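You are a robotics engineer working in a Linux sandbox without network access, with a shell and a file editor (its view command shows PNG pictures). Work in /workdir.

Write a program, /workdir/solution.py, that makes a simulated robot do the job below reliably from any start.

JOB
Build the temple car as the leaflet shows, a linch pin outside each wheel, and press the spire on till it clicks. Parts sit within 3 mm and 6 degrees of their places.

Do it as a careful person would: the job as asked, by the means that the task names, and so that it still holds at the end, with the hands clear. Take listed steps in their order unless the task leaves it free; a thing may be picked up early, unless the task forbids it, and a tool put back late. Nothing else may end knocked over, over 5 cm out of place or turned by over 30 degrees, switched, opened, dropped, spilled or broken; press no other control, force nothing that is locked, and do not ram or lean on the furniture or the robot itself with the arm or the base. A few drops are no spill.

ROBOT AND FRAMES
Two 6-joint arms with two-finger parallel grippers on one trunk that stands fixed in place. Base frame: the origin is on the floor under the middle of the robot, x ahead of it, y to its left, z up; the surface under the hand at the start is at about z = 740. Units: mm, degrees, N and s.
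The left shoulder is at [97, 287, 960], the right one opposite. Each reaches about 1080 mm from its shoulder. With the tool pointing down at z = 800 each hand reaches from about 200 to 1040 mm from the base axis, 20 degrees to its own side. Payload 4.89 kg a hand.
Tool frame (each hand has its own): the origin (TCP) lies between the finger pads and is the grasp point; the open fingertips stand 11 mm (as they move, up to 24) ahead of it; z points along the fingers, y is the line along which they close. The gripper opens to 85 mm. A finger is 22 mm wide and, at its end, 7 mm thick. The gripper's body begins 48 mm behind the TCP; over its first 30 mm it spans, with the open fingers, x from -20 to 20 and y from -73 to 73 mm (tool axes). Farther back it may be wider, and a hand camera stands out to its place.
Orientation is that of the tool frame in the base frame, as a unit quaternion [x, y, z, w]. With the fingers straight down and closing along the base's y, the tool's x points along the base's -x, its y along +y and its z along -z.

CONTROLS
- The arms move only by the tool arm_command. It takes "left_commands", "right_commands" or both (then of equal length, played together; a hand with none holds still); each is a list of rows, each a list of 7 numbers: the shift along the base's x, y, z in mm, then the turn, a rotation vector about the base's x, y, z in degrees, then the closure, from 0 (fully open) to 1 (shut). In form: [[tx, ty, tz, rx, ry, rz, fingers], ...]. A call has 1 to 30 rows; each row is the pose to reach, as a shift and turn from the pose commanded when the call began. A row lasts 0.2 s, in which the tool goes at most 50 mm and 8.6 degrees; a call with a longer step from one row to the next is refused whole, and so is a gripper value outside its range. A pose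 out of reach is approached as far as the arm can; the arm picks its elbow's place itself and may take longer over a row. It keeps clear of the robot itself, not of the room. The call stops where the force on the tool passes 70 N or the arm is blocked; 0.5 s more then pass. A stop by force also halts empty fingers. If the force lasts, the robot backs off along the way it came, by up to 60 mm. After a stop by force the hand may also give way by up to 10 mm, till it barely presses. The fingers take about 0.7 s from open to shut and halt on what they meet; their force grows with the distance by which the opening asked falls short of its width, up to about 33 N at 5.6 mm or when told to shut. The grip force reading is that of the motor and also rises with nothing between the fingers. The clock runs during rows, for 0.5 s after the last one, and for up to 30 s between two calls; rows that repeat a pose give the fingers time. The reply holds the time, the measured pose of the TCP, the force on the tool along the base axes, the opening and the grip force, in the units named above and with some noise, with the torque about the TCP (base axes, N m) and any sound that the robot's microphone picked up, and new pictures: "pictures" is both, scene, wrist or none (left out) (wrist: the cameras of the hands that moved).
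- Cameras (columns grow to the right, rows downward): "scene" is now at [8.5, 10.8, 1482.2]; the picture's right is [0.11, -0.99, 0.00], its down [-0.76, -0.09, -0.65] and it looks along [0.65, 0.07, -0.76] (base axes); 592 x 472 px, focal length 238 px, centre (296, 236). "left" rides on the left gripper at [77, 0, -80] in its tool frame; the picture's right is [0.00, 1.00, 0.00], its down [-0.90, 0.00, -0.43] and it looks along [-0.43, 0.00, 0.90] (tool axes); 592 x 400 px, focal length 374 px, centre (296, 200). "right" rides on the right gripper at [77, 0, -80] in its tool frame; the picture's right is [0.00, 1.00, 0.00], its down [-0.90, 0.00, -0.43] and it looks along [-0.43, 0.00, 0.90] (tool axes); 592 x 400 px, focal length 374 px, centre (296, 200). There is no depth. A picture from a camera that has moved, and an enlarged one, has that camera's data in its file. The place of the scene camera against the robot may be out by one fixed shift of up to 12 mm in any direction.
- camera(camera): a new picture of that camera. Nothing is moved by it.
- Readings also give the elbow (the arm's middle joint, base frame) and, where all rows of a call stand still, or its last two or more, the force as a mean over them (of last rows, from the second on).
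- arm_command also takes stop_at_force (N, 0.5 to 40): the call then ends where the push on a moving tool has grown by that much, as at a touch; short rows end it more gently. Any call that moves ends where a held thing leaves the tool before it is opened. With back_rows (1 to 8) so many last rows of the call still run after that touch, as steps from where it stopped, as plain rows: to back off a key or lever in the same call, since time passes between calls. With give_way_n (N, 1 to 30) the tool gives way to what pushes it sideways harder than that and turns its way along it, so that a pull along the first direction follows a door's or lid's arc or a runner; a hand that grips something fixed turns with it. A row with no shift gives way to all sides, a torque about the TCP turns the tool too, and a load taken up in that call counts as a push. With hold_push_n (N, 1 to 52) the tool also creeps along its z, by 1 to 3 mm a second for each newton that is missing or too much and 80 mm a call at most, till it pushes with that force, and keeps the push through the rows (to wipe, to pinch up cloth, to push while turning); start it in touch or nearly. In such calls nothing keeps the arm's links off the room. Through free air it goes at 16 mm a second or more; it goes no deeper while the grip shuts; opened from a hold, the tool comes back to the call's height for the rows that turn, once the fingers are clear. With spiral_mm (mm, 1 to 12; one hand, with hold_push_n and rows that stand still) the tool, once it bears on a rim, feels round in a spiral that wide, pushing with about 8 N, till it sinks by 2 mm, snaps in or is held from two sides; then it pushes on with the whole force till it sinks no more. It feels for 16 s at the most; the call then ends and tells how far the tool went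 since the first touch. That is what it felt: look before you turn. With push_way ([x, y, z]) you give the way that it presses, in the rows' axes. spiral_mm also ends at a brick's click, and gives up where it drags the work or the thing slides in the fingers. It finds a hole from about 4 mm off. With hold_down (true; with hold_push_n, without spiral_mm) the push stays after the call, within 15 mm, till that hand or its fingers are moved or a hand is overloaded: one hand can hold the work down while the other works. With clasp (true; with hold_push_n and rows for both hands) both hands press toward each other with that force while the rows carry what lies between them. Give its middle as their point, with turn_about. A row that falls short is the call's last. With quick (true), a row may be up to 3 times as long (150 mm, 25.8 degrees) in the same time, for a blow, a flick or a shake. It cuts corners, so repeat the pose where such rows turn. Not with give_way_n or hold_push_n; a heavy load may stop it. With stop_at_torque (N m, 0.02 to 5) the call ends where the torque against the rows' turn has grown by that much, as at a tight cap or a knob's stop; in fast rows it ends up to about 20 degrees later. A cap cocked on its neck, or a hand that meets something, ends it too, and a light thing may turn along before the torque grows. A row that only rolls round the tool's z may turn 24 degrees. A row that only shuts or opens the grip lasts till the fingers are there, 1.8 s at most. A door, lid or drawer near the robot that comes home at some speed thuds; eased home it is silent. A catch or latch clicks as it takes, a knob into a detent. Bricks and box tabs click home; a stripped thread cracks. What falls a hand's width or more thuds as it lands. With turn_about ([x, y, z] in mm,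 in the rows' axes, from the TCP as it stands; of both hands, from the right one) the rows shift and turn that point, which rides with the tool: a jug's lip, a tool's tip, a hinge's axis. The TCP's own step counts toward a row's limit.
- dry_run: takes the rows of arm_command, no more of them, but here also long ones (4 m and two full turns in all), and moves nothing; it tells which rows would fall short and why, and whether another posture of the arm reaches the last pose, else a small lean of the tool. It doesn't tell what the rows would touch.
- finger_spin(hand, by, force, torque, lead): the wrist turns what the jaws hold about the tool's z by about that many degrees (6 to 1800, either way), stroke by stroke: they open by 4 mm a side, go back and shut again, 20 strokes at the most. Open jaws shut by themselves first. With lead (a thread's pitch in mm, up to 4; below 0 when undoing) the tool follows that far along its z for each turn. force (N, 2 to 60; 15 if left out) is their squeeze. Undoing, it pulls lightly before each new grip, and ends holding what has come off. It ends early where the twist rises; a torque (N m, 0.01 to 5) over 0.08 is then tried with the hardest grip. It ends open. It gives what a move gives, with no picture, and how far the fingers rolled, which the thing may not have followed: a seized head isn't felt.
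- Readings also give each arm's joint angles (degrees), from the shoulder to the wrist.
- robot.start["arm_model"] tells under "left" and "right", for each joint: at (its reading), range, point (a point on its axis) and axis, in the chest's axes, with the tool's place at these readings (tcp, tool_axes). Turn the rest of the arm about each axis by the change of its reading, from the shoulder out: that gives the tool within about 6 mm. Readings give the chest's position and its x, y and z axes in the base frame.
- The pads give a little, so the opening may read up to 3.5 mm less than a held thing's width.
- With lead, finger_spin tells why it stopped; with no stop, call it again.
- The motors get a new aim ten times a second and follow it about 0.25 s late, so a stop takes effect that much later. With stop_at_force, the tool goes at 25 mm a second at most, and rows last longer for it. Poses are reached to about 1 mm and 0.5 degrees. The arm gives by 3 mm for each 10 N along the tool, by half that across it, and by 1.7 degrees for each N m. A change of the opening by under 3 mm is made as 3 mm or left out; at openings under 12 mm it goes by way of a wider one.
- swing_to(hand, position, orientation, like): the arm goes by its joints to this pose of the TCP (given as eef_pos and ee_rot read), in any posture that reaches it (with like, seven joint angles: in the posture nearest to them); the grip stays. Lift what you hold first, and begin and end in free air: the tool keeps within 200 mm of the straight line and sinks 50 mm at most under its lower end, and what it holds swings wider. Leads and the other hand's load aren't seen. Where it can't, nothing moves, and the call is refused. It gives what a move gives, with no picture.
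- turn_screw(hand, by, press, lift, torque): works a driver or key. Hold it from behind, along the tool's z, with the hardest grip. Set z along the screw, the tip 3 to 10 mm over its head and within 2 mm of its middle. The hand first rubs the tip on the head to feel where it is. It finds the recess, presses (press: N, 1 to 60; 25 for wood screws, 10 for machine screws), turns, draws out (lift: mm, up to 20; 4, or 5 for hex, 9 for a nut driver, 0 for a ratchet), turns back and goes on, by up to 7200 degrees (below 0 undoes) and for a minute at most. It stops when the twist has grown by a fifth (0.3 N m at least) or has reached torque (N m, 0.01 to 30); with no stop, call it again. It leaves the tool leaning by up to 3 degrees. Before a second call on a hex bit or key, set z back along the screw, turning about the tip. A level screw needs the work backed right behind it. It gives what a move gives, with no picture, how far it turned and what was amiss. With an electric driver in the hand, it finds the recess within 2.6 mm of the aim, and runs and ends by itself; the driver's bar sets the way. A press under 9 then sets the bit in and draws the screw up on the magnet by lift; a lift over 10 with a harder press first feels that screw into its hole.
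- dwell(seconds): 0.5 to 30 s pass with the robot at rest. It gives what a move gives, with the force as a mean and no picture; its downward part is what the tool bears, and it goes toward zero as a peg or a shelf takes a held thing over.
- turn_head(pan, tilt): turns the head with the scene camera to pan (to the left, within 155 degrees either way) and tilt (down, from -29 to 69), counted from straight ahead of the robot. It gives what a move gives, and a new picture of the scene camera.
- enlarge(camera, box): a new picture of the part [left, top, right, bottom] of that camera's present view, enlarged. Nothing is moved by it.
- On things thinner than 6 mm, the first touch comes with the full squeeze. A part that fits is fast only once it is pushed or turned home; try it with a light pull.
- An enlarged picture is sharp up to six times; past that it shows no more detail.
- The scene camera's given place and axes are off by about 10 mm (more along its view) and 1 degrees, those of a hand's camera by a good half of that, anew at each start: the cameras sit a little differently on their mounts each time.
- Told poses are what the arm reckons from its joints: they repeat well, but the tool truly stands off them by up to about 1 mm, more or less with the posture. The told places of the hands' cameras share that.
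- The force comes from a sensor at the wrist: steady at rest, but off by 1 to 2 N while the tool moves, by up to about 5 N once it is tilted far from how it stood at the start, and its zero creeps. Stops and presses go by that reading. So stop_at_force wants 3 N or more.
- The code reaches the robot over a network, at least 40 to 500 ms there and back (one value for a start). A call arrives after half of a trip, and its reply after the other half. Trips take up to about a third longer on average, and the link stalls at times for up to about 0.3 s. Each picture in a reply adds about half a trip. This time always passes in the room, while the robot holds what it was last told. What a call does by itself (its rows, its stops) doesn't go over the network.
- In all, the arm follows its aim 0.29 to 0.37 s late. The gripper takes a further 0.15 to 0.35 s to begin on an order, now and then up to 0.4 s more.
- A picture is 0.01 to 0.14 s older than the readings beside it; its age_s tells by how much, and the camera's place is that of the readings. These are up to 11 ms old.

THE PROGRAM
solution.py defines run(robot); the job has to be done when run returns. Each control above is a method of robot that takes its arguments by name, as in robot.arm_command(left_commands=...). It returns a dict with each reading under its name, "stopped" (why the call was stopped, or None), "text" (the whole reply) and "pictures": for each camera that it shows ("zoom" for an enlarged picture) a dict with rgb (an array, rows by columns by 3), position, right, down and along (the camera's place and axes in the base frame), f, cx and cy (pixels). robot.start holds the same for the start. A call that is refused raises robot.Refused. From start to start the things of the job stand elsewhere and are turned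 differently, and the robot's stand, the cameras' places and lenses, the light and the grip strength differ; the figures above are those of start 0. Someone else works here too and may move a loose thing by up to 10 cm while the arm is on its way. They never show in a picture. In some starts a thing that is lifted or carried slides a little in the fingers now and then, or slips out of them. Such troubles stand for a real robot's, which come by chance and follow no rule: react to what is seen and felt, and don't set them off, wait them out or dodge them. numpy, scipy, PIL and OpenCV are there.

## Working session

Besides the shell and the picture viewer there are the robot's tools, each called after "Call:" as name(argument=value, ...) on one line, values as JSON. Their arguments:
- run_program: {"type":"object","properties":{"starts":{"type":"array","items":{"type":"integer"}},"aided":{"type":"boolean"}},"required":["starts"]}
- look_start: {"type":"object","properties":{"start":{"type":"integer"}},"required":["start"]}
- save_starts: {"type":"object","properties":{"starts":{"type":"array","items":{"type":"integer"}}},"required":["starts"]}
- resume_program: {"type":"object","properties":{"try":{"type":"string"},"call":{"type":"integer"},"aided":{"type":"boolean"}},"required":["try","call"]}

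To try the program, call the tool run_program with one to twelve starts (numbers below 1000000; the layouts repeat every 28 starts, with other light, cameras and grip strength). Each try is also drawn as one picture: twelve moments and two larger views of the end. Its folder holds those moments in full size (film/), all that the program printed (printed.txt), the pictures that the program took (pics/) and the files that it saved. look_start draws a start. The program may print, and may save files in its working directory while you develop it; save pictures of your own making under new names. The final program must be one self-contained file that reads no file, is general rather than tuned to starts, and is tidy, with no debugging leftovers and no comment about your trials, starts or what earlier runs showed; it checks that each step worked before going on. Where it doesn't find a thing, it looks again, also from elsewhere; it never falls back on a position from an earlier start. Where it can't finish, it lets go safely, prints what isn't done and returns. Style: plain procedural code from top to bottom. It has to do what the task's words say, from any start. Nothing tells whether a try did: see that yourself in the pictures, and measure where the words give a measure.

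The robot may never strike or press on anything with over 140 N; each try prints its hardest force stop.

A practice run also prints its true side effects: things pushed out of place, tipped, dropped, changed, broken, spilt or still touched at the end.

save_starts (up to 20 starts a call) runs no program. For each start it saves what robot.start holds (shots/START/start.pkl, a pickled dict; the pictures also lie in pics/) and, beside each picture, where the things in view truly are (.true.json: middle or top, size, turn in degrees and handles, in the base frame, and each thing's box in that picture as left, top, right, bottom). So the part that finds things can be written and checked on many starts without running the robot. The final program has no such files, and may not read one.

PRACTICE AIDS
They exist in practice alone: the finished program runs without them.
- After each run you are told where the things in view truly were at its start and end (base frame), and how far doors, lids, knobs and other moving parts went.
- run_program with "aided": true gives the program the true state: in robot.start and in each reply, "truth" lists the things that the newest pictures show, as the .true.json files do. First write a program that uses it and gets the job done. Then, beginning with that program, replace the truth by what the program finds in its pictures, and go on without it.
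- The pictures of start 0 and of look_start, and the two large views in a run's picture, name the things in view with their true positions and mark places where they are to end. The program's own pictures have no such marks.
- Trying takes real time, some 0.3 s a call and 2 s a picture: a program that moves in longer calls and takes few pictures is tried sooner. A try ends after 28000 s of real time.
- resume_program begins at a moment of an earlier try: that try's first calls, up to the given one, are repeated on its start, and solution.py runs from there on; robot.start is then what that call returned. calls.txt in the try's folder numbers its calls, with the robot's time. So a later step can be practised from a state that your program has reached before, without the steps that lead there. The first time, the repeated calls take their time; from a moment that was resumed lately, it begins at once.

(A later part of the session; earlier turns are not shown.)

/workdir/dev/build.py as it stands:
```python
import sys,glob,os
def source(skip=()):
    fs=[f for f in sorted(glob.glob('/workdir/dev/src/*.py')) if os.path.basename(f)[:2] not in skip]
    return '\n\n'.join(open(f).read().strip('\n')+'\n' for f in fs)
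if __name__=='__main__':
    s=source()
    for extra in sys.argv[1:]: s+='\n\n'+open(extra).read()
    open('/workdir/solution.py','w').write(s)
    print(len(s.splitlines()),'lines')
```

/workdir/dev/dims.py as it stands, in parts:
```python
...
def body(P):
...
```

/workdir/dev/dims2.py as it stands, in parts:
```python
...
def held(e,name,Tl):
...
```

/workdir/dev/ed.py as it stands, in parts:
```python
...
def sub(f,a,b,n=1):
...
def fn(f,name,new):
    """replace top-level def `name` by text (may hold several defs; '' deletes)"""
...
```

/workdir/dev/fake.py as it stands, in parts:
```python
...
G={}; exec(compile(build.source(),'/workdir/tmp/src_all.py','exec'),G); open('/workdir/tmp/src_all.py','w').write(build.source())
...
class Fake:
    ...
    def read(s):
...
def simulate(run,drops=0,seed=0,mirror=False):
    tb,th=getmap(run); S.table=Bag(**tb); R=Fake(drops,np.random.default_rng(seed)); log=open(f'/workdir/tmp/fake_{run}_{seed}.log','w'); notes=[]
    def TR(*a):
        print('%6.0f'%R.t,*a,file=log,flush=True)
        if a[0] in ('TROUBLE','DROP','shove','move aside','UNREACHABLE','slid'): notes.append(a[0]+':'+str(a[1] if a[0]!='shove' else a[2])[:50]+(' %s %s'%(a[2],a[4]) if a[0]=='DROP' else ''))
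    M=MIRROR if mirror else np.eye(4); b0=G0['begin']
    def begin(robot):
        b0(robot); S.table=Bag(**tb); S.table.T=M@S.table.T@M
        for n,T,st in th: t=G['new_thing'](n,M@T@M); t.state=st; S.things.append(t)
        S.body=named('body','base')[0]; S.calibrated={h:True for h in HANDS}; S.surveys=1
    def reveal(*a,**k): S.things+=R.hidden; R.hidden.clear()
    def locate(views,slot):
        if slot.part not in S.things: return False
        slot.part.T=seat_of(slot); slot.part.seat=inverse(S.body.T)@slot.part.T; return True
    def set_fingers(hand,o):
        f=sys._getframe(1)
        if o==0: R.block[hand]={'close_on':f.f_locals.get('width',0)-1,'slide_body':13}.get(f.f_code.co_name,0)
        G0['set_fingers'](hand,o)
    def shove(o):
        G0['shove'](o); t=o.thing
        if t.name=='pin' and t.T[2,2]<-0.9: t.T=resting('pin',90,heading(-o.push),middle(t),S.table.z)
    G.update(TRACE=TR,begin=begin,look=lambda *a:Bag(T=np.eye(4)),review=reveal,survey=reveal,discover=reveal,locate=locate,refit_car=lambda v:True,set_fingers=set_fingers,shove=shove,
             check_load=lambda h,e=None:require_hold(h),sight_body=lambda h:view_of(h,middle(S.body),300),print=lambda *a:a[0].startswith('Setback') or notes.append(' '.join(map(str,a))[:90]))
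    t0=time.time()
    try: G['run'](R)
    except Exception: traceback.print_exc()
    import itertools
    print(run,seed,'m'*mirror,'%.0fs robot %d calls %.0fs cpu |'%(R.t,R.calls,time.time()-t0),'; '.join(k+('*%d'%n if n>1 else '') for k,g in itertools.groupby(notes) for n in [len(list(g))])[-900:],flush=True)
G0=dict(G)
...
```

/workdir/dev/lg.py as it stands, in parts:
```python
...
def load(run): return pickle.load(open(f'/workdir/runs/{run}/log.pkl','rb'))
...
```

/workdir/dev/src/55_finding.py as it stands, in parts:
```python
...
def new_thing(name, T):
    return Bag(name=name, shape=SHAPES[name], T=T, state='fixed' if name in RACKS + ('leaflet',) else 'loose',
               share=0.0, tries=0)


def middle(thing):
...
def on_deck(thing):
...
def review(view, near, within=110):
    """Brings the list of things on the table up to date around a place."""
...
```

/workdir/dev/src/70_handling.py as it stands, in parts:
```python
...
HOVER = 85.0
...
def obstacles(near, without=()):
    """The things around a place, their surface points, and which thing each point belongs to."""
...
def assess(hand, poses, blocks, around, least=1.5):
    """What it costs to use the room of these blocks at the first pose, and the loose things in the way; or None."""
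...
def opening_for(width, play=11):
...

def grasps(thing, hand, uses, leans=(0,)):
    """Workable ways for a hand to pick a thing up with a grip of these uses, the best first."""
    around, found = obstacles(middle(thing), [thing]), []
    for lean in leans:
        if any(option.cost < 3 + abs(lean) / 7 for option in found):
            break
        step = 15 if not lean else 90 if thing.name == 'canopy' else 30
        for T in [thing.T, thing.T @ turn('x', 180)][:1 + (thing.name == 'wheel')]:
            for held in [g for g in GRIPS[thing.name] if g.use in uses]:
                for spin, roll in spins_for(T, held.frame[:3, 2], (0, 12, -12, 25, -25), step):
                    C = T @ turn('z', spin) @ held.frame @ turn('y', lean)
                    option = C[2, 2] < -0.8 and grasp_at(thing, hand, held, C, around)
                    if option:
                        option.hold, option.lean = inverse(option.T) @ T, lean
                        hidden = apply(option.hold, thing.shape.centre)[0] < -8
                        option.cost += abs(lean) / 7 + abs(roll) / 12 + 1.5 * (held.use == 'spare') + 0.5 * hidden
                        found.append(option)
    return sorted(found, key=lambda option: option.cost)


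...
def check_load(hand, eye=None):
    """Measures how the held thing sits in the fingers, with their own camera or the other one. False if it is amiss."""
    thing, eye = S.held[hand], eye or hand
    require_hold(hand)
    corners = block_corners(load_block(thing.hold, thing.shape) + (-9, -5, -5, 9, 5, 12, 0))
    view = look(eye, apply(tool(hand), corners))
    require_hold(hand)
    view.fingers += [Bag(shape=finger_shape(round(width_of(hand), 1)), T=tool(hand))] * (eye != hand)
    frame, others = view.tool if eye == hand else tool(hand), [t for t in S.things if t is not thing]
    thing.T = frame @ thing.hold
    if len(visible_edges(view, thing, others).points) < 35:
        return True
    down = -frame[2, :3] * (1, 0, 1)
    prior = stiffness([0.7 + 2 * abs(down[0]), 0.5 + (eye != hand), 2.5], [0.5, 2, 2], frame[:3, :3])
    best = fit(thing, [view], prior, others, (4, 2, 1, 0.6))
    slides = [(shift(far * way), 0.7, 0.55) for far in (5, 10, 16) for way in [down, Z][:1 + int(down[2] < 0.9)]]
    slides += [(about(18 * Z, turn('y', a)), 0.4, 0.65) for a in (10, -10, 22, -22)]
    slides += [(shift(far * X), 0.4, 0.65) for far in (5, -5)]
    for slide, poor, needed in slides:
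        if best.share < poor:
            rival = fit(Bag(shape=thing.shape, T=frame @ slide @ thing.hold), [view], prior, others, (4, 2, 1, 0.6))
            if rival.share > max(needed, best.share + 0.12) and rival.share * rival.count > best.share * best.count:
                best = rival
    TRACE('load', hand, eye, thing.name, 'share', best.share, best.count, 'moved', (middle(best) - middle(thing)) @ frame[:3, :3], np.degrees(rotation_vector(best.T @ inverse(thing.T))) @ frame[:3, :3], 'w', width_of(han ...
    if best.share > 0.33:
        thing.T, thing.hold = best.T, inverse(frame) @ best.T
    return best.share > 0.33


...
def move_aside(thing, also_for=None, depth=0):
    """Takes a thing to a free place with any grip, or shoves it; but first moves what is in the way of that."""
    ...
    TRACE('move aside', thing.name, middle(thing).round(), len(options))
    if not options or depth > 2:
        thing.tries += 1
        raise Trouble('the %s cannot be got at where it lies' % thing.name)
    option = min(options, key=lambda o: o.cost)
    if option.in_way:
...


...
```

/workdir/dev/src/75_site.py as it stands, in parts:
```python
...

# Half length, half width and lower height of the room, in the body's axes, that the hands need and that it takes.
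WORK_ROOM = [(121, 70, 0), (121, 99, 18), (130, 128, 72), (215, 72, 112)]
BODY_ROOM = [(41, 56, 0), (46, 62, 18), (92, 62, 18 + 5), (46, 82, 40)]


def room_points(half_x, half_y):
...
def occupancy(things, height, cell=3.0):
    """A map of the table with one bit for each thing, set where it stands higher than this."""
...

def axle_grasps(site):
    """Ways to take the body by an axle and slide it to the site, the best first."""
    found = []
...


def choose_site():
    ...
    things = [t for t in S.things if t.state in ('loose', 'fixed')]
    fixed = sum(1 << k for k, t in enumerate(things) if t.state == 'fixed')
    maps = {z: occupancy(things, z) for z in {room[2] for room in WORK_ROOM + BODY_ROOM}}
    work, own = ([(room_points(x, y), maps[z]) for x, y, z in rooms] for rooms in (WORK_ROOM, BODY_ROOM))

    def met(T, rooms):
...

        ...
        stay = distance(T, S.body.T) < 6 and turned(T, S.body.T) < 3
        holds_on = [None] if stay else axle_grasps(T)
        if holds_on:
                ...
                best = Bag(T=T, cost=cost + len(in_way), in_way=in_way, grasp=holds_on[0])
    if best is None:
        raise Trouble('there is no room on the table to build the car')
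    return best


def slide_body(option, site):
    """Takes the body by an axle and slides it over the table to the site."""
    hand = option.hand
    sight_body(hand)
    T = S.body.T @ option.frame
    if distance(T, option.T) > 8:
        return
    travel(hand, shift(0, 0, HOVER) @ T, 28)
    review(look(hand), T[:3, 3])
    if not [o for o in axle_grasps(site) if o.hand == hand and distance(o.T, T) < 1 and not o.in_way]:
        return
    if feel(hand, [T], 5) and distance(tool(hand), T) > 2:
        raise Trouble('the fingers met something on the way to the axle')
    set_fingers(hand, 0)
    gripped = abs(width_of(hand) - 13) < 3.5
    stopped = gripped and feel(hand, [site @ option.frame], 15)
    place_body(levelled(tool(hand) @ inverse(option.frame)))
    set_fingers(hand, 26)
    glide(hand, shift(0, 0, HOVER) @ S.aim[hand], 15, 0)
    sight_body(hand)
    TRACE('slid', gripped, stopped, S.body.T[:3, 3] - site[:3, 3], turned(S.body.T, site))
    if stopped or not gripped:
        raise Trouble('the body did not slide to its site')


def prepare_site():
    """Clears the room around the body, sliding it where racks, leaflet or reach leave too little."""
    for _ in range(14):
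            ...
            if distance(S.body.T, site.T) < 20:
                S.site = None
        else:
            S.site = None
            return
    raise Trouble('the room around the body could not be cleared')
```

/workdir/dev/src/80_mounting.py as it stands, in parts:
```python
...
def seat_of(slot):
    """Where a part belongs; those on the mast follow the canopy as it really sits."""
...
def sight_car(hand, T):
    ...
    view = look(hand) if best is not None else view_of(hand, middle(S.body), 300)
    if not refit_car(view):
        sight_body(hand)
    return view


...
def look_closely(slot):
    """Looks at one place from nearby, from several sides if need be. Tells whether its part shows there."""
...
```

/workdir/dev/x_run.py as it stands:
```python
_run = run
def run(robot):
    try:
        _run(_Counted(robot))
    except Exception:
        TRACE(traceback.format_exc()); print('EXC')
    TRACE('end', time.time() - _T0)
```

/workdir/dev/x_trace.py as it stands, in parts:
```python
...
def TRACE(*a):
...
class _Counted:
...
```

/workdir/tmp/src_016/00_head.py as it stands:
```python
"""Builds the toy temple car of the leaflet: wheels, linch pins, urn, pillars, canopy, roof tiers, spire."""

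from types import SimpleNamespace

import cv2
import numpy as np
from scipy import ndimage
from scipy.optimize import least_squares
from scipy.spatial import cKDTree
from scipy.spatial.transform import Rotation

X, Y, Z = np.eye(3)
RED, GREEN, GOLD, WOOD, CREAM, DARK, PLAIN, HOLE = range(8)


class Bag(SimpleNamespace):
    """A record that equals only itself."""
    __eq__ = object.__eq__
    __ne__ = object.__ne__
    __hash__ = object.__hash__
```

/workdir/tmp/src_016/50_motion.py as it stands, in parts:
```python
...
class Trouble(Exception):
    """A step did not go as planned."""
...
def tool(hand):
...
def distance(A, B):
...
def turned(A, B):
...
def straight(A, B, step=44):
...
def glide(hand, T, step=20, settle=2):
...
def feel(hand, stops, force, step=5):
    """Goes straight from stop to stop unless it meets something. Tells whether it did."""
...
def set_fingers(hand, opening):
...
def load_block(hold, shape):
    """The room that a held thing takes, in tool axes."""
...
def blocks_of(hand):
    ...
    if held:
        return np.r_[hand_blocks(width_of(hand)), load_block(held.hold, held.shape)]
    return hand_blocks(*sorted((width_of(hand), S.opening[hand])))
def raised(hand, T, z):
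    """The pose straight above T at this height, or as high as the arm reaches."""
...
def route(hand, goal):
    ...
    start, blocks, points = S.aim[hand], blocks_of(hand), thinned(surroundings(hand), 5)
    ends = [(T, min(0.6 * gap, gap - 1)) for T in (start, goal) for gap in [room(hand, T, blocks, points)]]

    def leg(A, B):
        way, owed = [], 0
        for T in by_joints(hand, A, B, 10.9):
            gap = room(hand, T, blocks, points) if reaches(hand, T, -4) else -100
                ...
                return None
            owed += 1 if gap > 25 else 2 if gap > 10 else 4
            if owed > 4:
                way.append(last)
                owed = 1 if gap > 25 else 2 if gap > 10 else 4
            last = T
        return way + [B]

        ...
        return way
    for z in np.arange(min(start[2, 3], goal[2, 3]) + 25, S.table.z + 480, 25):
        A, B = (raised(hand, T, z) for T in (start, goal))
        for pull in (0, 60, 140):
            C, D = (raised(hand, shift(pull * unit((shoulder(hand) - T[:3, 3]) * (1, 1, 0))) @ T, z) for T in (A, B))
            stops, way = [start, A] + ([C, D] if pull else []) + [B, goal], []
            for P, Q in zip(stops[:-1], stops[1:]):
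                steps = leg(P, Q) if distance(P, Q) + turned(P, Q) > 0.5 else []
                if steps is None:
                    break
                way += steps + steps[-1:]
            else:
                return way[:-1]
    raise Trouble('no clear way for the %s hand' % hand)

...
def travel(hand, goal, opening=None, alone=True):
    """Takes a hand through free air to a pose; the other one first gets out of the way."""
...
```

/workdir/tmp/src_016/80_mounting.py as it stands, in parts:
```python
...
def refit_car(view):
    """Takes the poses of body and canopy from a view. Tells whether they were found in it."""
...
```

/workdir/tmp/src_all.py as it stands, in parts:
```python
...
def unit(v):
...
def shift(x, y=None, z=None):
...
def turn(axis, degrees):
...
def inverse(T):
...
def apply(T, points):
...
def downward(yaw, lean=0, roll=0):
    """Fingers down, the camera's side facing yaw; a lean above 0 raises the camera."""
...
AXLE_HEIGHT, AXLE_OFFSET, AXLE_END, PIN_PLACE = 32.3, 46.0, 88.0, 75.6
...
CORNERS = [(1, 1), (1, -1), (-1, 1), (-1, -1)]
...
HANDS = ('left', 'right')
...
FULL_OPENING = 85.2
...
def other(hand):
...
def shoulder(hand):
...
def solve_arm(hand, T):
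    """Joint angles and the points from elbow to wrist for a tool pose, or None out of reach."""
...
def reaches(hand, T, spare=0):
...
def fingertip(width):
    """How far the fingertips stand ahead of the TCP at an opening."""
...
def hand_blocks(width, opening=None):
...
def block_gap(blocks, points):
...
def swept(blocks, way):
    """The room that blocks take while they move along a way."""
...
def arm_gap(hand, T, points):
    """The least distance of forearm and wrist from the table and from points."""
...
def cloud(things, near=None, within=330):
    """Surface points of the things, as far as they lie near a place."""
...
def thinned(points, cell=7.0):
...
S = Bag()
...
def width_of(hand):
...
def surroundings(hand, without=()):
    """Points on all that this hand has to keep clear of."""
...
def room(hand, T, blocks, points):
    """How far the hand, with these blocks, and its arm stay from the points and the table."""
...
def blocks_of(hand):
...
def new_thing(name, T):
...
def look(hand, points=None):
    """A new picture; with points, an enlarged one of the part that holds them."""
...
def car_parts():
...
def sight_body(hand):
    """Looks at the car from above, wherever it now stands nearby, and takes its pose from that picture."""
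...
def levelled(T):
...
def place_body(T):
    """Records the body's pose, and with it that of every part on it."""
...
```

View /workdir/tmp/v.png

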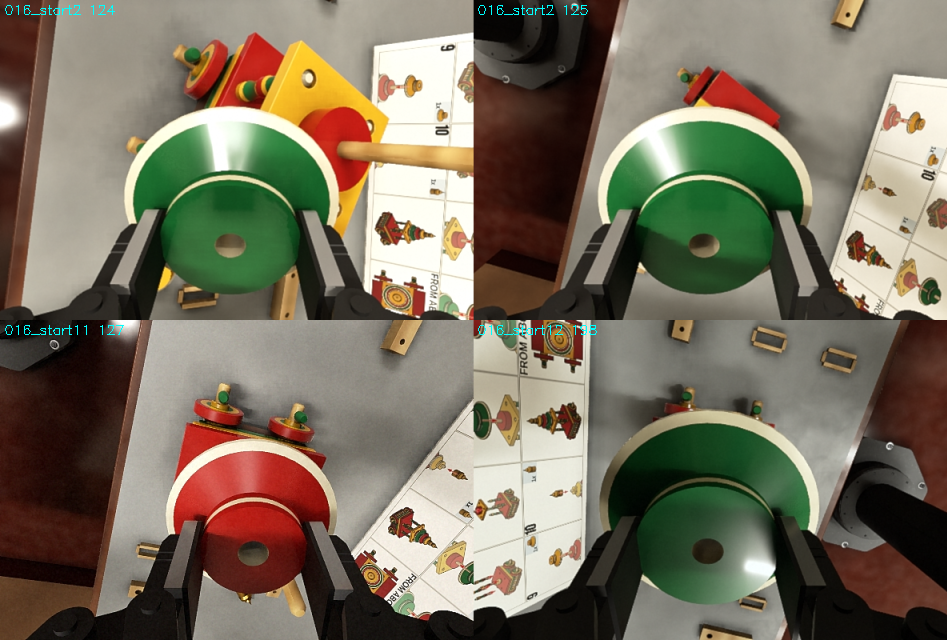

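```bash
cd /workdir/dev; export OMP_NUM_THREADS=1; python3 - <<'EOF'
from ed import *
sub('80_mounting.py', """    if not refit_car(view):
        sight_body(hand)
    return view""", """    if not refit_car(view):
        sight_body(other(hand))
    return view""")
EOF
cat > x_drop.py <<'EOF'
# dev only: lets go of carried things at random, to test the recoveries
import random
_P, _MAX = 0.22, 6
_D = {'left': None, 'right': None, 'n': 0}
_close_on = close_on
def close_on(hand, thing, hold, width):
    _close_on(hand, thing, hold, width)
    _D[hand] = random.uniform(25, 330) if random.random() < _P and _D['n'] < _MAX else None
_getattr = _Counted.__getattr__
def _ga(self, name):
    call = _getattr(self, name)
    if name != 'arm_command': return call
    def cmd(**k):
        hands = [h for h in HANDS if h + '_commands' in k]
        h = hands[0]
        if len(hands) == 1 and S.held[h] and _D[h] is not None and S.held[other(h)] is None and 'stop_at_force' not in k:
            rows = k[h + '_commands']; last = np.zeros(3)
            for i, r in enumerate(rows):
                _D[h] -= np.linalg.norm(np.array(r[:3]) - last); last = np.array(r[:3])
                if _D[h] < 0:
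                    _D[h] = None; _D['n'] += 1
                    c = max(0, 1 - (width_of(h) + 16) / FULL_OPENING)
                    tail = (rows[i:] + rows[-1:] * 3)[:3]
                    call(**{h + '_commands': (rows[:i] + [r[:6] + [c] for r in tail])[:30]})
                    r = call(**{h + '_commands': [[0] * 6 + [c]] * 2}); r = call(**{h + '_commands': [[0] * 6 + [1]]})
                    TRACE('FORCED DROP', S.held[h].name, np.round(r[h + '_eef_pos']), 'from car', round(np.linalg.norm((r[h + '_eef_pos'] - S.body.T[:3, 3])[:2])))
                    r['stopped'] = 'forced drop'
                    return r
        return call(**k)
    return cmd
_Counted.__getattr__ = _ga
EOF
cat > x_close.py <<'EOF'
# dev only: close looks at filled and empty places, for statistics
import random
_mount = mount
def mount(hand):
    name = S.held[hand].name
    _mount(hand)
    slots = [s for s in S.slots if s.name == name]
    if random.random() < 0.2 and not any(S.held.values()):
        slot = random.choice(slots)
        if slot.part:
            TRACE('CLOSE filled', name, look_closely(slot))
        else:
            slot.part = new_thing(name, seat_of(slot))
            try: TRACE('CLOSE empty', name, look_closely(slot))
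            finally: slot.part = None
EOF
python3 fake.py 016_start6 0.01 1 & python3 fake.py 016_start7 0.01 2; wait; python3 build.py x_trace.py x_run.py x_drop.py x_close.py
```

```text
016_start6 1  221s robot 92 calls 16s cpu | move aside:wheel; TROUBLE:the wheel is not seen in the fingers; slid:True*2; TROUBLE:the wheel is not seen in the fingers*2; DROP:wheel 0 ; TROUBLE:the held thing left the tool; TROUBLE:the wheel is not seen in the fingers; DROP:wheel 0 ; TROUBLE:the held thing left the tool; TROUBLE:the wheel is not seen in the fingers*3; Not done: wheel not mounted; wheel not mounted; wheel not mounted; wheel not mounted; pin 
016_start7 2  218s robot 92 calls 19s cpu | move aside:wheel; TROUBLE:the wheel is not seen in the fingers; slid:True; TROUBLE:the wheel is not seen in the fingers*2; DROP:wheel 90 ; TROUBLE:the held thing left the tool; TROUBLE:the wheel is not seen in the fingers; DROP:wheel 90 ; TROUBLE:the held thing left the tool; TROUBLE:the wheel is not seen in the fingers*3; Not done: wheel not mounted; wheel not mounted; wheel not mounted; wheel not mounted; pin 
2541 lines
```

```bash
cd /workdir/dev; export OMP_NUM_THREADS=1; sed -i 's/check_load=lambda h,e=None:require_hold(h),/check_load=lambda h,e=None:require_hold(h) or True,/; s/refit_car=lambda v:True/refit_car=lambda *v:True/' fake.py
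python3 fake.py 016_start6 0.01 1 & python3 fake.py 016_start7 0.01 2; wait
```

```text
016_start6 1  1081s robot 386 calls 98s cpu | move aside:wheel; slid:True*2; DROP:wheel 0 ; TROUBLE:the held thing left the tool; DROP:wheel 0 ; TROUBLE:no clear way for the left hand; TROUBLE:no clear way for the right hand; DROP:wheel 90 ; TROUBLE:the wheel has slipped out of the fingers; move aside:wheel; DROP:pin 90 ; TROUBLE:the held thing left the tool; move aside:pin*2; shove:pin; move aside:pin; DROP:pin 180 ; TROUBLE:the held thing left the tool; move aside:pin; DROP:pillar 0 ; TROUBLE:the held thing left the tool; DROP:pillar 90 ; TROUBLE:the held thing left the tool; DROP:pillar 0 ; TROUBLE:the held thing left the tool; move aside:spire; Not done: wheel put in but not seen there; wheel put in but not seen there; wheel put in b
016_start7 2  668s robot 243 calls 571s cpu | it lies; move aside:pin*2; TROUBLE:the pin cannot be got at where it lies; move aside:pin*2; TROUBLE:the pin cannot be got at where it lies; move aside:pin*2; TROUBLE:the pin cannot be got at where it lies; move aside:pin; shove:pin; move aside:pin; TROUBLE:the pin cannot be got at where it lies; move aside:pin; TROUBLE:the pin cannot be got at where it lies; move aside:pin; TROUBLE:the pin cannot be got at where it lies; move aside:pin; TROUBLE:the pin cannot be got at where it lies; move aside:pin; TROUBLE:the pin cannot be got at where it lies; move aside:pin; TROUBLE:the pin cannot be got at where it lies; move aside:pin; TROUBLE:the pin cannot be got at where it lies; move aside:pin; TROUBLE:the pin cannot be got at where it lies; move aside:pin; TROUBLE:the pin cannot be got at where it lies; Not done: pin not mounted; urn not mounted; pillar not mounted; pillar not mounted; pillar
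```

```bash
cd /workdir/dev; grep -n -e DROP -e TROUBLE -e 'move aside' -e shove ../tmp/fake_016_start7_2.log | head -30; grep -n -B8 -A3 'no clear way' ../tmp/fake_016_start6_1.log | cut -c1-170 | head -40
```

```text
3:     0 move aside wheel [ 610. -194.  769.] 2
15:    89 DROP wheel 0 [ 656.4 -103.4  828.6] deck
16:    89 TROUBLE the held thing left the tool 
20:   117 DROP wheel 0 [821.2 324.9 750.6] 
21:   117 TROUBLE the held thing left the tool 
26:   139 DROP wheel 0 [645.8   8.6 750.6] 
27:   139 TROUBLE the held thing left the tool 
30:   143 move aside wheel [646.   9. 751.] 2
41:   242 TROUBLE no clear way for the right hand 
57:   397 DROP pin 180 [644.2  -7.1 757.1] 
58:   397 TROUBLE the held thing left the tool 
66:   453 move aside pin [ 746. -176.  746.] 2
68:   463 DROP pin 90 [ 734.1 -184.3  745.6] 
69:   463 TROUBLE the held thing left the tool 
72:   468 move aside pin [589.  33. 746.] 2
81:   533 move aside pin [644.  -7. 757.] 0
82:   533 TROUBLE the pin cannot be got at where it lies 
84:   533 move aside pin [ 734. -184.  746.] 2
88:   559 move aside pin [644.  -7. 757.] 0
89:   559 TROUBLE the pin cannot be got at where it lies 
91:   559 move aside pin [805. -80. 746.] 2
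95:   576 move aside pin [644.  -7. 757.] 0
96:   576 TROUBLE the pin cannot be got at where it lies 
98:   576 move aside pin [805. -80. 746.] 2
102:   594 move aside pin [644.  -7. 757.] 0
103:   594 TROUBLE the pin cannot be got at where it lies 
105:   594 move aside pin [805. -80. 746.] 1
106:   605 shove left pin [805.  -80.  745.6] [-21.5  37.2   0. ]
113:   664 move aside pin [644.  -7. 757.] 0
114:   664 TROUBLE the pin cannot be got at where it lies 
21-   113 insert wheel (0, 0) out 29.66666666666663 at [0. 0.] F [0. 0. 0.]
22-   117 == step wheel
23-   122 pick right wheel [ 895. -540.  768.] mount gap 40.0 open 68.5 yaw 29.999999999999986 slant 0.0
24-   139 mount right wheel 1 gap 3.5 yaw -35.44784593070795
25-   146 insert wheel (0, 0) out 0.0 at [ 0. -0.] F [0. 0. 0.]
26-   149 == step wheel
27-   158 pick left wheel [753.8 -30.4 750. ] give gap 13.151802548794938 open 68.5 yaw 122.9375805731608 slant 0.0
28-   166 meeting left [790.  39. 818.] [-1.  0. -0.] [0.  0.7 0.7]
29:   184 TROUBLE no clear way for the left hand 
30-   190 put down wheel [ 895. -540.  768.]
31-   205 == step wheel
32-   207 pick right wheel [ 895. -540.  768.] mount gap 40.0 open 68.5 yaw 59.99999999999999 slant 0.0
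33-   223 mount right wheel 0 gap 3.5 yaw -35.44784593070794
34-   230 insert wheel (0, 0) out -1.1368683772161603e-13 at [0. 0.] F [0. 0. 0.]
35-   233 == step wheel
36-   238 pick right wheel [ 684. -170.  750.] give gap 10.925503281843817 open 68.5 yaw -162.52145982132953 slant 0.0
37-   246 meeting right [786.  22. 848.] [-0.9  0.4  0. ] [-0.3 -0.6  0.7]
38:   246 TROUBLE no clear way for the right hand 
39-   249 put down wheel [ 745. -560.  750.]
40-   256 DROP wheel 90 [ 765.9 -561.2  768. ] 
41-   256 TROUBLE the wheel has slipped out of the fingers 
```

```bash
cd /workdir/dev; export OMP_NUM_THREADS=1; python3 - <<'EOF'
s=open('fake.py').read()
s=s.replace("    G.update(TRACE=TR,","""    def dump(tag,*a):
        k=len(os.listdir('/workdir/tmp/dumps')); d={k:v for k,v in vars(S).items() if k!='robot'}
        import copy; G['Bag'].__module__='__main__'
        pickle.dump((d,a),open(f'/workdir/tmp/dumps/{k}.pkl','wb')); TR('dump',tag,k)
    def route(hand,goal):
        try: return G0['route'](hand,goal)
        except Trouble: dump('route',hand,goal); raise
    def move_aside(thing,*a):
        try: return G0['move_aside'](thing,*a)
        except Trouble as e:
            if 'got at' in str(e) and thing.tries==1: dump('aside',thing)
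            raise
    G.update(route=route,move_aside=move_aside,TRACE=TR,""")
s=s.replace("slot.part.T=seat_of(slot); slot","slot.seen=True; slot.part.T=seat_of(slot); slot")
open('fake.py','w').write(s)
EOF
mkdir -p ../tmp/dumps; (timeout 60 python3 fake.py 016_start6 0.01 1; timeout 110 python3 fake.py 016_start7 0.01 2); grep dump ../tmp/fake_016_start6_1.log ../tmp/fake_016_start7_2.log
```

```text
../tmp/fake_016_start6_1.log:   184 dump route 0
../tmp/fake_016_start6_1.log:   246 dump route 1
../tmp/fake_016_start7_2.log:   242 dump route 2
```

```bash
cd /workdir/dev; export OMP_NUM_THREADS=1; cat > t20.py <<'EOF'
from sol import *
import sys
np.set_printoptions(precision=1,suppress=True,linewidth=200)
for k in sys.argv[1:]:
    d,(hand,goal)=pickle.load(open(f'/workdir/tmp/dumps/{k}.pkl','rb')); vars(S).update(d)
    start,blocks,points=S.aim[hand],blocks_of(hand),thinned(surroundings(hand),5)
    print(k,hand,'held',{h:S.held[h] and S.held[h].name for h in HANDS},'open',S.opening[hand],width_of(hand))
    for n,T in (('start',start),('goal',goal),('other',S.aim[other(hand)])):
        h=hand if n!='other' else other(hand)
        print(' ',n,T[:3,3],'z',T[:3,2],'x',T[:3,0],'J',solve_arm(h,T).joints,'room %.1f'%room(hand,T,blocks,points) if n!='other' else '')
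    for n,T in (('start',start),('goal',goal)):
        print(' ',n,'up',[(round(block_gap(blocks,apply(inverse(P),points))),round(arm_gap(hand,P,points)),bool(reaches(hand,P,-4))) for z in (0,10,20,40,80,160,240) for P in [shift(0,0,z)@T]])
EOF
python3 t20.py 0 1 2
```

```text
0 left held {'left': None, 'right': 'wheel'} open 67.5 67.5
  start [790.   74.2 853.2] z [-0.  -0.7 -0.7] x [-1.  0. -0.] J [  3.2  48.2  76.6 128.1  45.1   4.5] room 19.0
  goal [ 430.  560. 1009.] z [ 0.  0. -1.] x [-1.  0.  0.] J [-40.4 -13.7 121.8 108.1  90.  -40.4] room 40.0
  other [790.   25.8 822.5] z [-0.   0.7 -0.7] x [0.  0.7 0.7] J [ 10.8  55.4  69.8 135.8  46.  105. ] 
  start up [(19, 99, True), (14, 100, True), (13, 103, True), (12, 109, True), (0, 127, True), (40, 266, True), (40, 414, True)]
  goal up [(40, 380, True), (40, 390, True), (40, 400, True), (40, 420, True), (40, 460, True), (40, 540, True), (40, 572, True)]
1 right held {'left': None, 'right': 'wheel'} open 0.0 56.5
  start [ 684.  -170.   802.5] z [-0.  0. -1.] x [-1.  -0.3  0. ] J [ 10.4  37.5  92.6 130.1  90.   -7.1] room 4.4
  goal [786.3  22.  847.9] z [ 0.3  0.6 -0.7] x [-0.9  0.4  0. ] J [ 12.9  50.3  82.2 164.   56.1  47.8] room 24.3
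  other [ 430.  560. 1009.] z [-0.  0. -1.] x [-1.  0.  0.] J [-40.4 -13.7 121.8 108.1  90.  -40.4] 
  start up [(4, 173, True), (2, 183, True), (2, 193, True), (3, 213, True), (40, 253, True), (40, 333, True), (40, 413, True)]
  goal up [(24, 166, True), (29, 176, True), (35, 186, True), (40, 206, True), (40, 246, True), (40, 326, True), (40, 406, True)]
2 right held {'left': 'wheel', 'right': None} open 67.5 67.5
  start [698.7  50.  853.8] z [-0.3  0.6 -0.7] x [-0.9 -0.4  0. ] J [ 14.   49.9  69.2 108.2  46.  -15.4] room 19.0
  goal [ 430.  -560.  1009.6] z [ 0.  0. -1.] x [-1.  0.  0.] J [-40.4 -13.7 121.7 108.   90.  -40.4] room 40.0
  other [678.2  93.8 823.1] z [ 0.3 -0.6 -0.7] x [ 0.3 -0.6  0.7] J [  3.9  39.2 110.5 175.5  51.8 128. ] 
  start up [(19, 97, True), (13, 98, True), (12, 101, True), (11, 107, True), (0, 126, True), (40, 269, True), (40, 414, True)]
  goal up [(40, 380, True), (40, 390, True), (40, 400, True), (40, 420, True), (40, 460, True), (40, 540, True), (40, 571, True)]
```

```bash
cd /workdir/dev; export OMP_NUM_THREADS=1; python3 - <<'EOF'
from ed import *
# --- tighter room for a load, and routes that first draw back
fn('50_motion.py','load_block','''
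def load_blocks(hold, shape):
    """The room that a held thing takes, in tool axes, as slices across the fingers."""
    points = apply(hold, shape.skin)
    cuts = np.linspace(points[:, 1].min(), points[:, 1].max(), 8)
    slices = [points[(points[:, 1] > a - 1.3) & (points[:, 1] < b + 1.3)] for a, b in zip(cuts[:-1], cuts[1:])]
    return np.array([[*p.min(0), *p.max(0), DARK] for p in slices if len(p)])
''')
sub('50_motion.py','load_block(held.hold','load_blocks(held.hold')
sub('70_handling.py','load_block(thing.hold','load_blocks(thing.hold')
sub('50_motion.py','''    for z in np.arange(min(start[2, 3], goal[2, 3]) + 25, S.table.z + 480, 25):
        A, B = (raised(hand, T, z) for T in (start, goal))
        for pull in (0, 60, 140):
            C, D = (raised(hand, shift(pull * unit((shoulder(hand) - T[:3, 3]) * (1, 1, 0))) @ T, z) for T in (A, B))
            stops, way = [start, A] + ([C, D] if pull else []) + [B, goal], []
            for P, Q in zip(stops[:-1], stops[1:]):
                steps = leg(P, Q) if distance(P, Q) + turned(P, Q) > 0.5 else []
                if steps is None:
                    break
                way += steps + steps[-1:]
            else:
                return way[:-1]
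''','''    heights = np.arange(min(start[2, 3], goal[2, 3]) + 25, S.table.z + 480, 25)
    for (back, ahead), z, pull in product(((0, 0), (70, 0), (0, 70), (140, 70)), heights, (0, 60, 140)):
        first, last = start @ shift(0, 0, -back), goal @ shift(0, 0, -ahead)
        A, B = (raised(hand, T, z) for T in (first, last))
        C, D = (raised(hand, shift(pull * unit((shoulder(hand) - T[:3, 3]) * (1, 1, 0))) @ T, z) for T in (A, B))
        stops, way = [start, first, A, C, D, B, last, goal], []
        for P, Q in zip(stops[:-1], stops[1:]):
            steps = leg(P, Q) if distance(P, Q) + turned(P, Q) > 0.5 else []
            if steps is None:
                break
            way += steps + steps[-1:]
        else:
            return way[:-1]
''')
sub('50_motion.py',"                way.append(last)\n                owed = 1 if gap > 25 else 2 if gap > 10 else 4\n            last = T\n","                way.append(before)\n                owed = care\n            before = T\n")
sub('50_motion.py',"            owed += 1 if gap > 25 else 2 if gap > 10 else 4\n","            care = 1 if gap > 25 else 2 if gap > 10 else 4\n            owed += care\n")
sub('50_motion.py',"        way, owed = [], 0\n","        way, owed, before = [], 0, A\n")
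sub('00_head.py',"from types import","from itertools import product\nfrom types import")
# --- things under the car, and sliding the car away from them
sub('55_finding.py',"share=0.0, tries=0)","share=0.0, tries=0, stuck=False)")
sub('70_handling.py','''def grasps(thing, hand, uses, leans=(0,)):
    """Workable ways for a hand to pick a thing up with a grip of these uses, the best first."""
    around, found = obstacles(middle(thing), [thing]), []
    for lean in leans:
''','''def under_car(thing):
    """Whether a thing on the table would meet the car when lifted."""
    above = cloud(car_parts(), middle(thing), thing.shape.radius + 85)
    return len(above) and not on_deck(thing) and cKDTree(above[:, :2]).query(cloud([thing])[:, :2])[0].min() < 1.5


def grasps(thing, hand, uses, leans=(0,)):
    """Workable ways for a hand to pick a thing up with a grip of these uses, the best first."""
    around, found = obstacles(middle(thing), [thing]), []
    for lean in [] if under_car(thing) else leans:
''')
sub('70_handling.py','''    if not options or depth > 2:
        thing.tries += 1
        raise''','''    if not options or depth > 2 or thing.tries % 6 == 5:
        thing.tries, thing.stuck, S.ready = thing.tries + 1, not on_deck(thing), False
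        raise''')
sub('75_site.py','''# Half length, half width and lower height of the room, in the body's axes, that the hands need and that it takes.
WORK_ROOM = [(121, 70, 0), (121, 99, 18), (130, 128, 72), (215, 72, 112)]
BODY_ROOM = [(41, 56, 0), (46, 62, 18), (92, 62, 18 + 5), (46, 82, 40)]
''','''# Half length, half width and lower height of the room, in the body's axes, that the hands need.
WORK_ROOM = [(121, 70, 0), (121, 99, 18), (130, 128, 72), (215, 72, 112)]
HEIGHTS = (0, 14, 18, 22, 39, 72, 112)
''')
fn('75_site.py','axle_grasps','''
def car_grips():
    """Where the car can be taken hold of, in the body's axes: by an axle, or by a wheel that has its pin."""
    grips = []
    for (a, b), wheel, pin, yaw in [(*corner, yaw) for corner in zip(CORNERS, S.slots, S.slots[4:]) for yaw in (0, 180)]:
        if wheel.part and pin.part:
            places = [(shift(a * 63, 0, 0) @ turn('y', a * lean), 57.5, wheel.part) for lean in (0, 20)]
        else:
            places = [(shift(a * (83 if wheel.part else 72), 0, 0), 14, S.body)]
        grips += [Bag(frame=shift(0, b * AXLE_OFFSET, AXLE_HEIGHT) @ P @ downward(yaw) @ shift(0, 0, 8 - fingertip(width)),
                      width=width, opening=opening_for(width, 13), part=part) for P, width, part in places]
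    return grips


def car_grasps(site):
    """Ways to take hold of the car and slide it to the site, the best first."""
    found, pull = [], site[:3, 3] - S.body.T[:3, 3]
    way = [(B, obstacles(B[:3, 3], car_parts())) for B in straight(S.body.T, site, 25)]
    for held, hand in product(car_grips(), HANDS):
        T, blocks = S.body.T @ held.frame, hand_blocks(held.width, held.opening)
        option = assess(hand, [T, T @ shift(0, 0, -HOVER)], swept(blocks, -HOVER * Z), obstacles(T[:3, 3], [held.part]), 2)
        steps = [assess(hand, [B @ held.frame, T], blocks, around, 4) for B, around in way] if option else [None]
        if all(steps):
            option.in_way = list(dict.fromkeys(option.in_way + [t for step in steps for t in step.in_way]))
            option.cost += 10 * len(option.in_way) - (T[:3, 3] - S.body.T[:3, 3]) @ pull / (85 * np.linalg.norm(pull) + 1)
            option.grip = held
            found += [option] * (not any(t.stuck for t in option.in_way))
    return sorted(found, key=lambda option: option.cost)
''')
sub('75_site.py','''    fixed = sum(1 << k for k, t in enumerate(things) if t.state == 'fixed')
    maps = {z: occupancy(things, z) for z in {room[2] for room in WORK_ROOM + BODY_ROOM}}
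    work, own = ([(room_points(x, y), maps[z]) for x, y, z in rooms] for rooms in (WORK_ROOM, BODY_ROOM))
''','''    fixed = sum(1 << k for k, t in enumerate(things) if t.state == 'fixed' or t.stuck)
    maps = {z: occupancy(things, z) for z in HEIGHTS}
    car = apply(inverse(S.body.T), cloud(car_parts()))
    levels = np.digitize(car[:, 2] - 3, HEIGHTS[1:])
    own = [(thinned(car[levels == k] * (1, 1, 0), 4), maps[HEIGHTS[k]]) for k in np.unique(levels)]
    work = [(room_points(x, y), maps[z]) for x, y, z in WORK_ROOM]
''')
sub('75_site.py',"[None] if stay else axle_grasps(T)","[None] if stay else car_grasps(T)")
fn('75_site.py','slide_body','''
def slide_body(option, site):
    """Takes hold of the car and slides it over the table to the site."""
    hand, held = option.hand, option.grip
    sight_body(hand)
    T = S.body.T @ held.frame
    if distance(T, option.T) > 8:
        return
    travel(hand, T @ shift(0, 0, -HOVER), held.opening)
    review(look(hand), T[:3, 3])
    if not [o for o in car_grasps(site) if o.hand == hand and distance(o.T, T) < 1 and not o.in_way]:
        return
    if feel(hand, [T], 5) and distance(tool(hand), T) > 2:
        raise Trouble('the fingers met something on the way to the car')
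    set_fingers(hand, 0)
    gripped = abs(width_of(hand) + 1 - held.width) < 3.5
    stopped = gripped and feel(hand, [site @ held.frame], 15)
    place_body(levelled(tool(hand) @ inverse(held.frame)))
    set_fingers(hand, held.opening - 2)
    glide(hand, S.aim[hand] @ shift(0, 0, -HOVER), 15, 0)
    S.inspected.discard('pin')
    sight_body(hand)
    TRACE('slid', gripped, stopped, S.body.T[:3, 3] - site[:3, 3], turned(S.body.T, site))
    if stopped or not gripped:
        raise Trouble('the car did not slide to its site')
''')
sub('75_site.py','''    """Clears the room around the body, sliding it where racks, leaflet or reach leave too little."""''','''    """Clears the room around the car, sliding it where racks, leaflet, reach or a stuck part leave too little."""''')
sub('75_site.py','''        else:
            S.site = None
            return
''','''        else:
            S.site = None
            for thing in S.things:
                thing.stuck = False
            return
''')
sub('75_site.py','''    if best is None:
        raise Trouble('there is no room on the table to build the car')
''','''    if best is None and any(S.slots[0].part or t.stuck for t in things):
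        return Bag(T=S.body.T, cost=0, in_way=[], grasp=None)
    if best is None:
        raise Trouble('there is no room on the table to build the car')
''')
s=open('fake.py').read()
s=s.replace("'slide_body':13}","'slide_body':getattr(f.f_locals.get('held'),'width',0)-1}")
open('fake.py','w').write(s)
EOF
rm ../tmp/dumps/*; timeout 500 python3 fake.py 016_start6 0.01 1 & timeout 500 python3 fake.py 016_start7 0.01 2; wait
```

```text
016_start7 2  1036s robot 369 calls 142s cpu | move aside:wheel; slid:True; DROP:wheel 0 deck; TROUBLE:the held thing left the tool; DROP:wheel 0 ; TROUBLE:the held thing left the tool; DROP:wheel 90 ; move aside:wheel; move aside:pin; DROP:pin 180 ; TROUBLE:the held thing left the tool; move aside:pin; DROP:pin 90 ; TROUBLE:the held thing left the tool; move aside:pin*2; move aside:wheel; move aside:pin; DROP:pillar 0 ; TROUBLE:the held thing left the tool; DROP:pillar 0 deck; move aside:pillar; The temple car is built and its spire has clicked.
016_start6 1  1188s robot 427 calls 162s cpu | move aside:wheel; slid:True*2; DROP:wheel 0 ; TROUBLE:the held thing left the tool; DROP:wheel 0 ; TROUBLE:no clear way for the left hand; move aside:wheel; DROP:wheel 90 deck; TROUBLE:the held thing left the tool; move aside:wheel; shove:wheel; DROP:pin 90 ; TROUBLE:the held thing left the tool; move aside:pin; shove:pin; move aside:pin; shove:pin; move aside:pin; DROP:pin 180 deck; TROUBLE:the held thing left the tool; move aside:pin*3; DROP:pin 90 ; TROUBLE:the held thing left the tool; DROP:pin 90 ; TROUBLE:the held thing left the tool; move aside:pin; DROP:pin 90 ; TROUBLE:the pin has slipped out of the fingers; move aside:pin; DROP:pin 90 ; TROUBLE:the pin has slipped out of the fingers; move aside:spire; The temple car is built and its spire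 has clicked.
```

```bash
cd /workdir/dev; export OMP_NUM_THREADS=1; python3 t20.py 0; grep -n -B6 -A22 'DROP pin 180' ../tmp/fake_016_start7_2.log | cut -c1-130
```

```text
0 left held {'left': 'wheel', 'right': None} open 0.0 56.5
  start [ 684.  -170.   802.5] z [ 0. -0. -1.] x [1.  0.3 0. ] J [  34.5   61.7   45.7  107.4   90.  -128.1] room 4.6
  goal [790.   38.8 817.9] z [ 0.  -0.7 -0.7] x [-1.  0. -0.] J [  5.9  52.6  75.  133.5  45.3   8.4] room 31.8
  other [ 430. -560. 1009.] z [-0.  0. -1.] x [-1.  0.  0.] J [-40.4 -13.7 121.8 108.1  90.  -40.4] 
  start up [(5, 173, True), (2, 183, True), (2, 193, True), (3, 213, True), (40, 253, True), (40, 333, True), (40, 347, False)]
  goal up [(32, 58, True), (36, 121, True), (40, 158, True), (40, 178, True), (40, 218, True), (40, 298, True), (40, 378, True)]
51-   377 mount left pin 6 gap 2.8860786911857783 yaw -102.36034196062904
52-   383 insert pin (0, 0) out 1.1368683772161603e-13 at [ 0. -0.] F [0. 0. 0.]
53-   387 == step pin
54-   387 move aside pin [ 746. -176.  746.] 2
55-   395 pick right pin [ 746.1 -176.   745.6] spare gap 11.22406312681902 open 46 yaw -71.53656413173933 slant 0.0
56-   403 put down pin [796.2 -95.2 745.6]
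57:   407 DROP pin 180 [ 747.8 -167.   757.1] 
58-   407 TROUBLE the held thing left the tool 
59-   407 == step pin
60-   409 == step pin
61-   409 move aside pin [589.  33. 746.] 2
62-   411 pick right pin [589.4  32.6 745.6] spare gap 28.125852183004497 open 23 yaw -33.079600723507845 slant 8.748576518413899e
63-   419 put down pin [672.5 240.  745.6]
64-   429 == step pin
65-   440 pick left pin [655.  240.  745.6] give gap 40.0 open 15.8 yaw 180.0 slant 0.0
66-   447 meeting left [680. 113. 815.] [ 0.  -0.7  0.7] [0.  0.7 0.7]
67-   474 DROP pin 90 [682.3   7.4 745.6] 
68-   474 TROUBLE the held thing left the tool 
69-   474 == step pin
70-   482 == step pin
71-   482 move aside pin [ 748. -167.  757.] 2
72-   491 pick right pin [ 747.8 -167.   757.1] spare gap 7.814510853843439 open 15.8 yaw -45.053112094734146 slant 0.0
73-   498 put down pin [ 790.1 -195.1  760.7]
74-   515 == step pin
75-   518 pick right pin [ 790.  -180.   745.6] give gap 16.945749651419014 open 15.8 yaw 90.00000000000003 slant 0.0
76-   526 meeting right [615.  69. 815.] [0.3 0.6 0.7] [-0.9  0.4 -0. ]
77-   550 mount left pin 7 gap 2.8860786911855416 yaw -102.36034196062904
78-   556 insert pin (0, 0) out 0.0 at [-0.  0.] F [0. 0. 0.]
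79-   559 == step pin
```

```bash
cd /workdir/dev; export OMP_NUM_THREADS=1; python3 - <<'EOF'
from ed import *
sub('50_motion.py','''    ends = [(T, min(0.6 * gap, gap - 1)) for T in (start, goal) for gap in [room(hand, T, blocks, points)]]
''','''    ends = []
    for T in (start, goal):
        gaps = [room(hand, shift(0, 0, up) @ T, blocks, points) for up in (0, 10, 20, 40)]
        gap = min(gaps) if min(gaps) > 1.2 else gaps[0]
        ends.append((T, min(0.6 * gap, gap - 1)))
''')
EOF
cat > /tmp/a.py <<'EOF'
from sol import *
d,(hand,goal)=pickle.load(open(f'/workdir/tmp/dumps/0.pkl','rb')); vars(S).update(d); print(len(route(hand,goal)))
EOF
python3 - < /tmp/a.py; python3 build.py x_trace.py x_run.py x_drop.py x_close.py
```

```text
33
2572 lines
```

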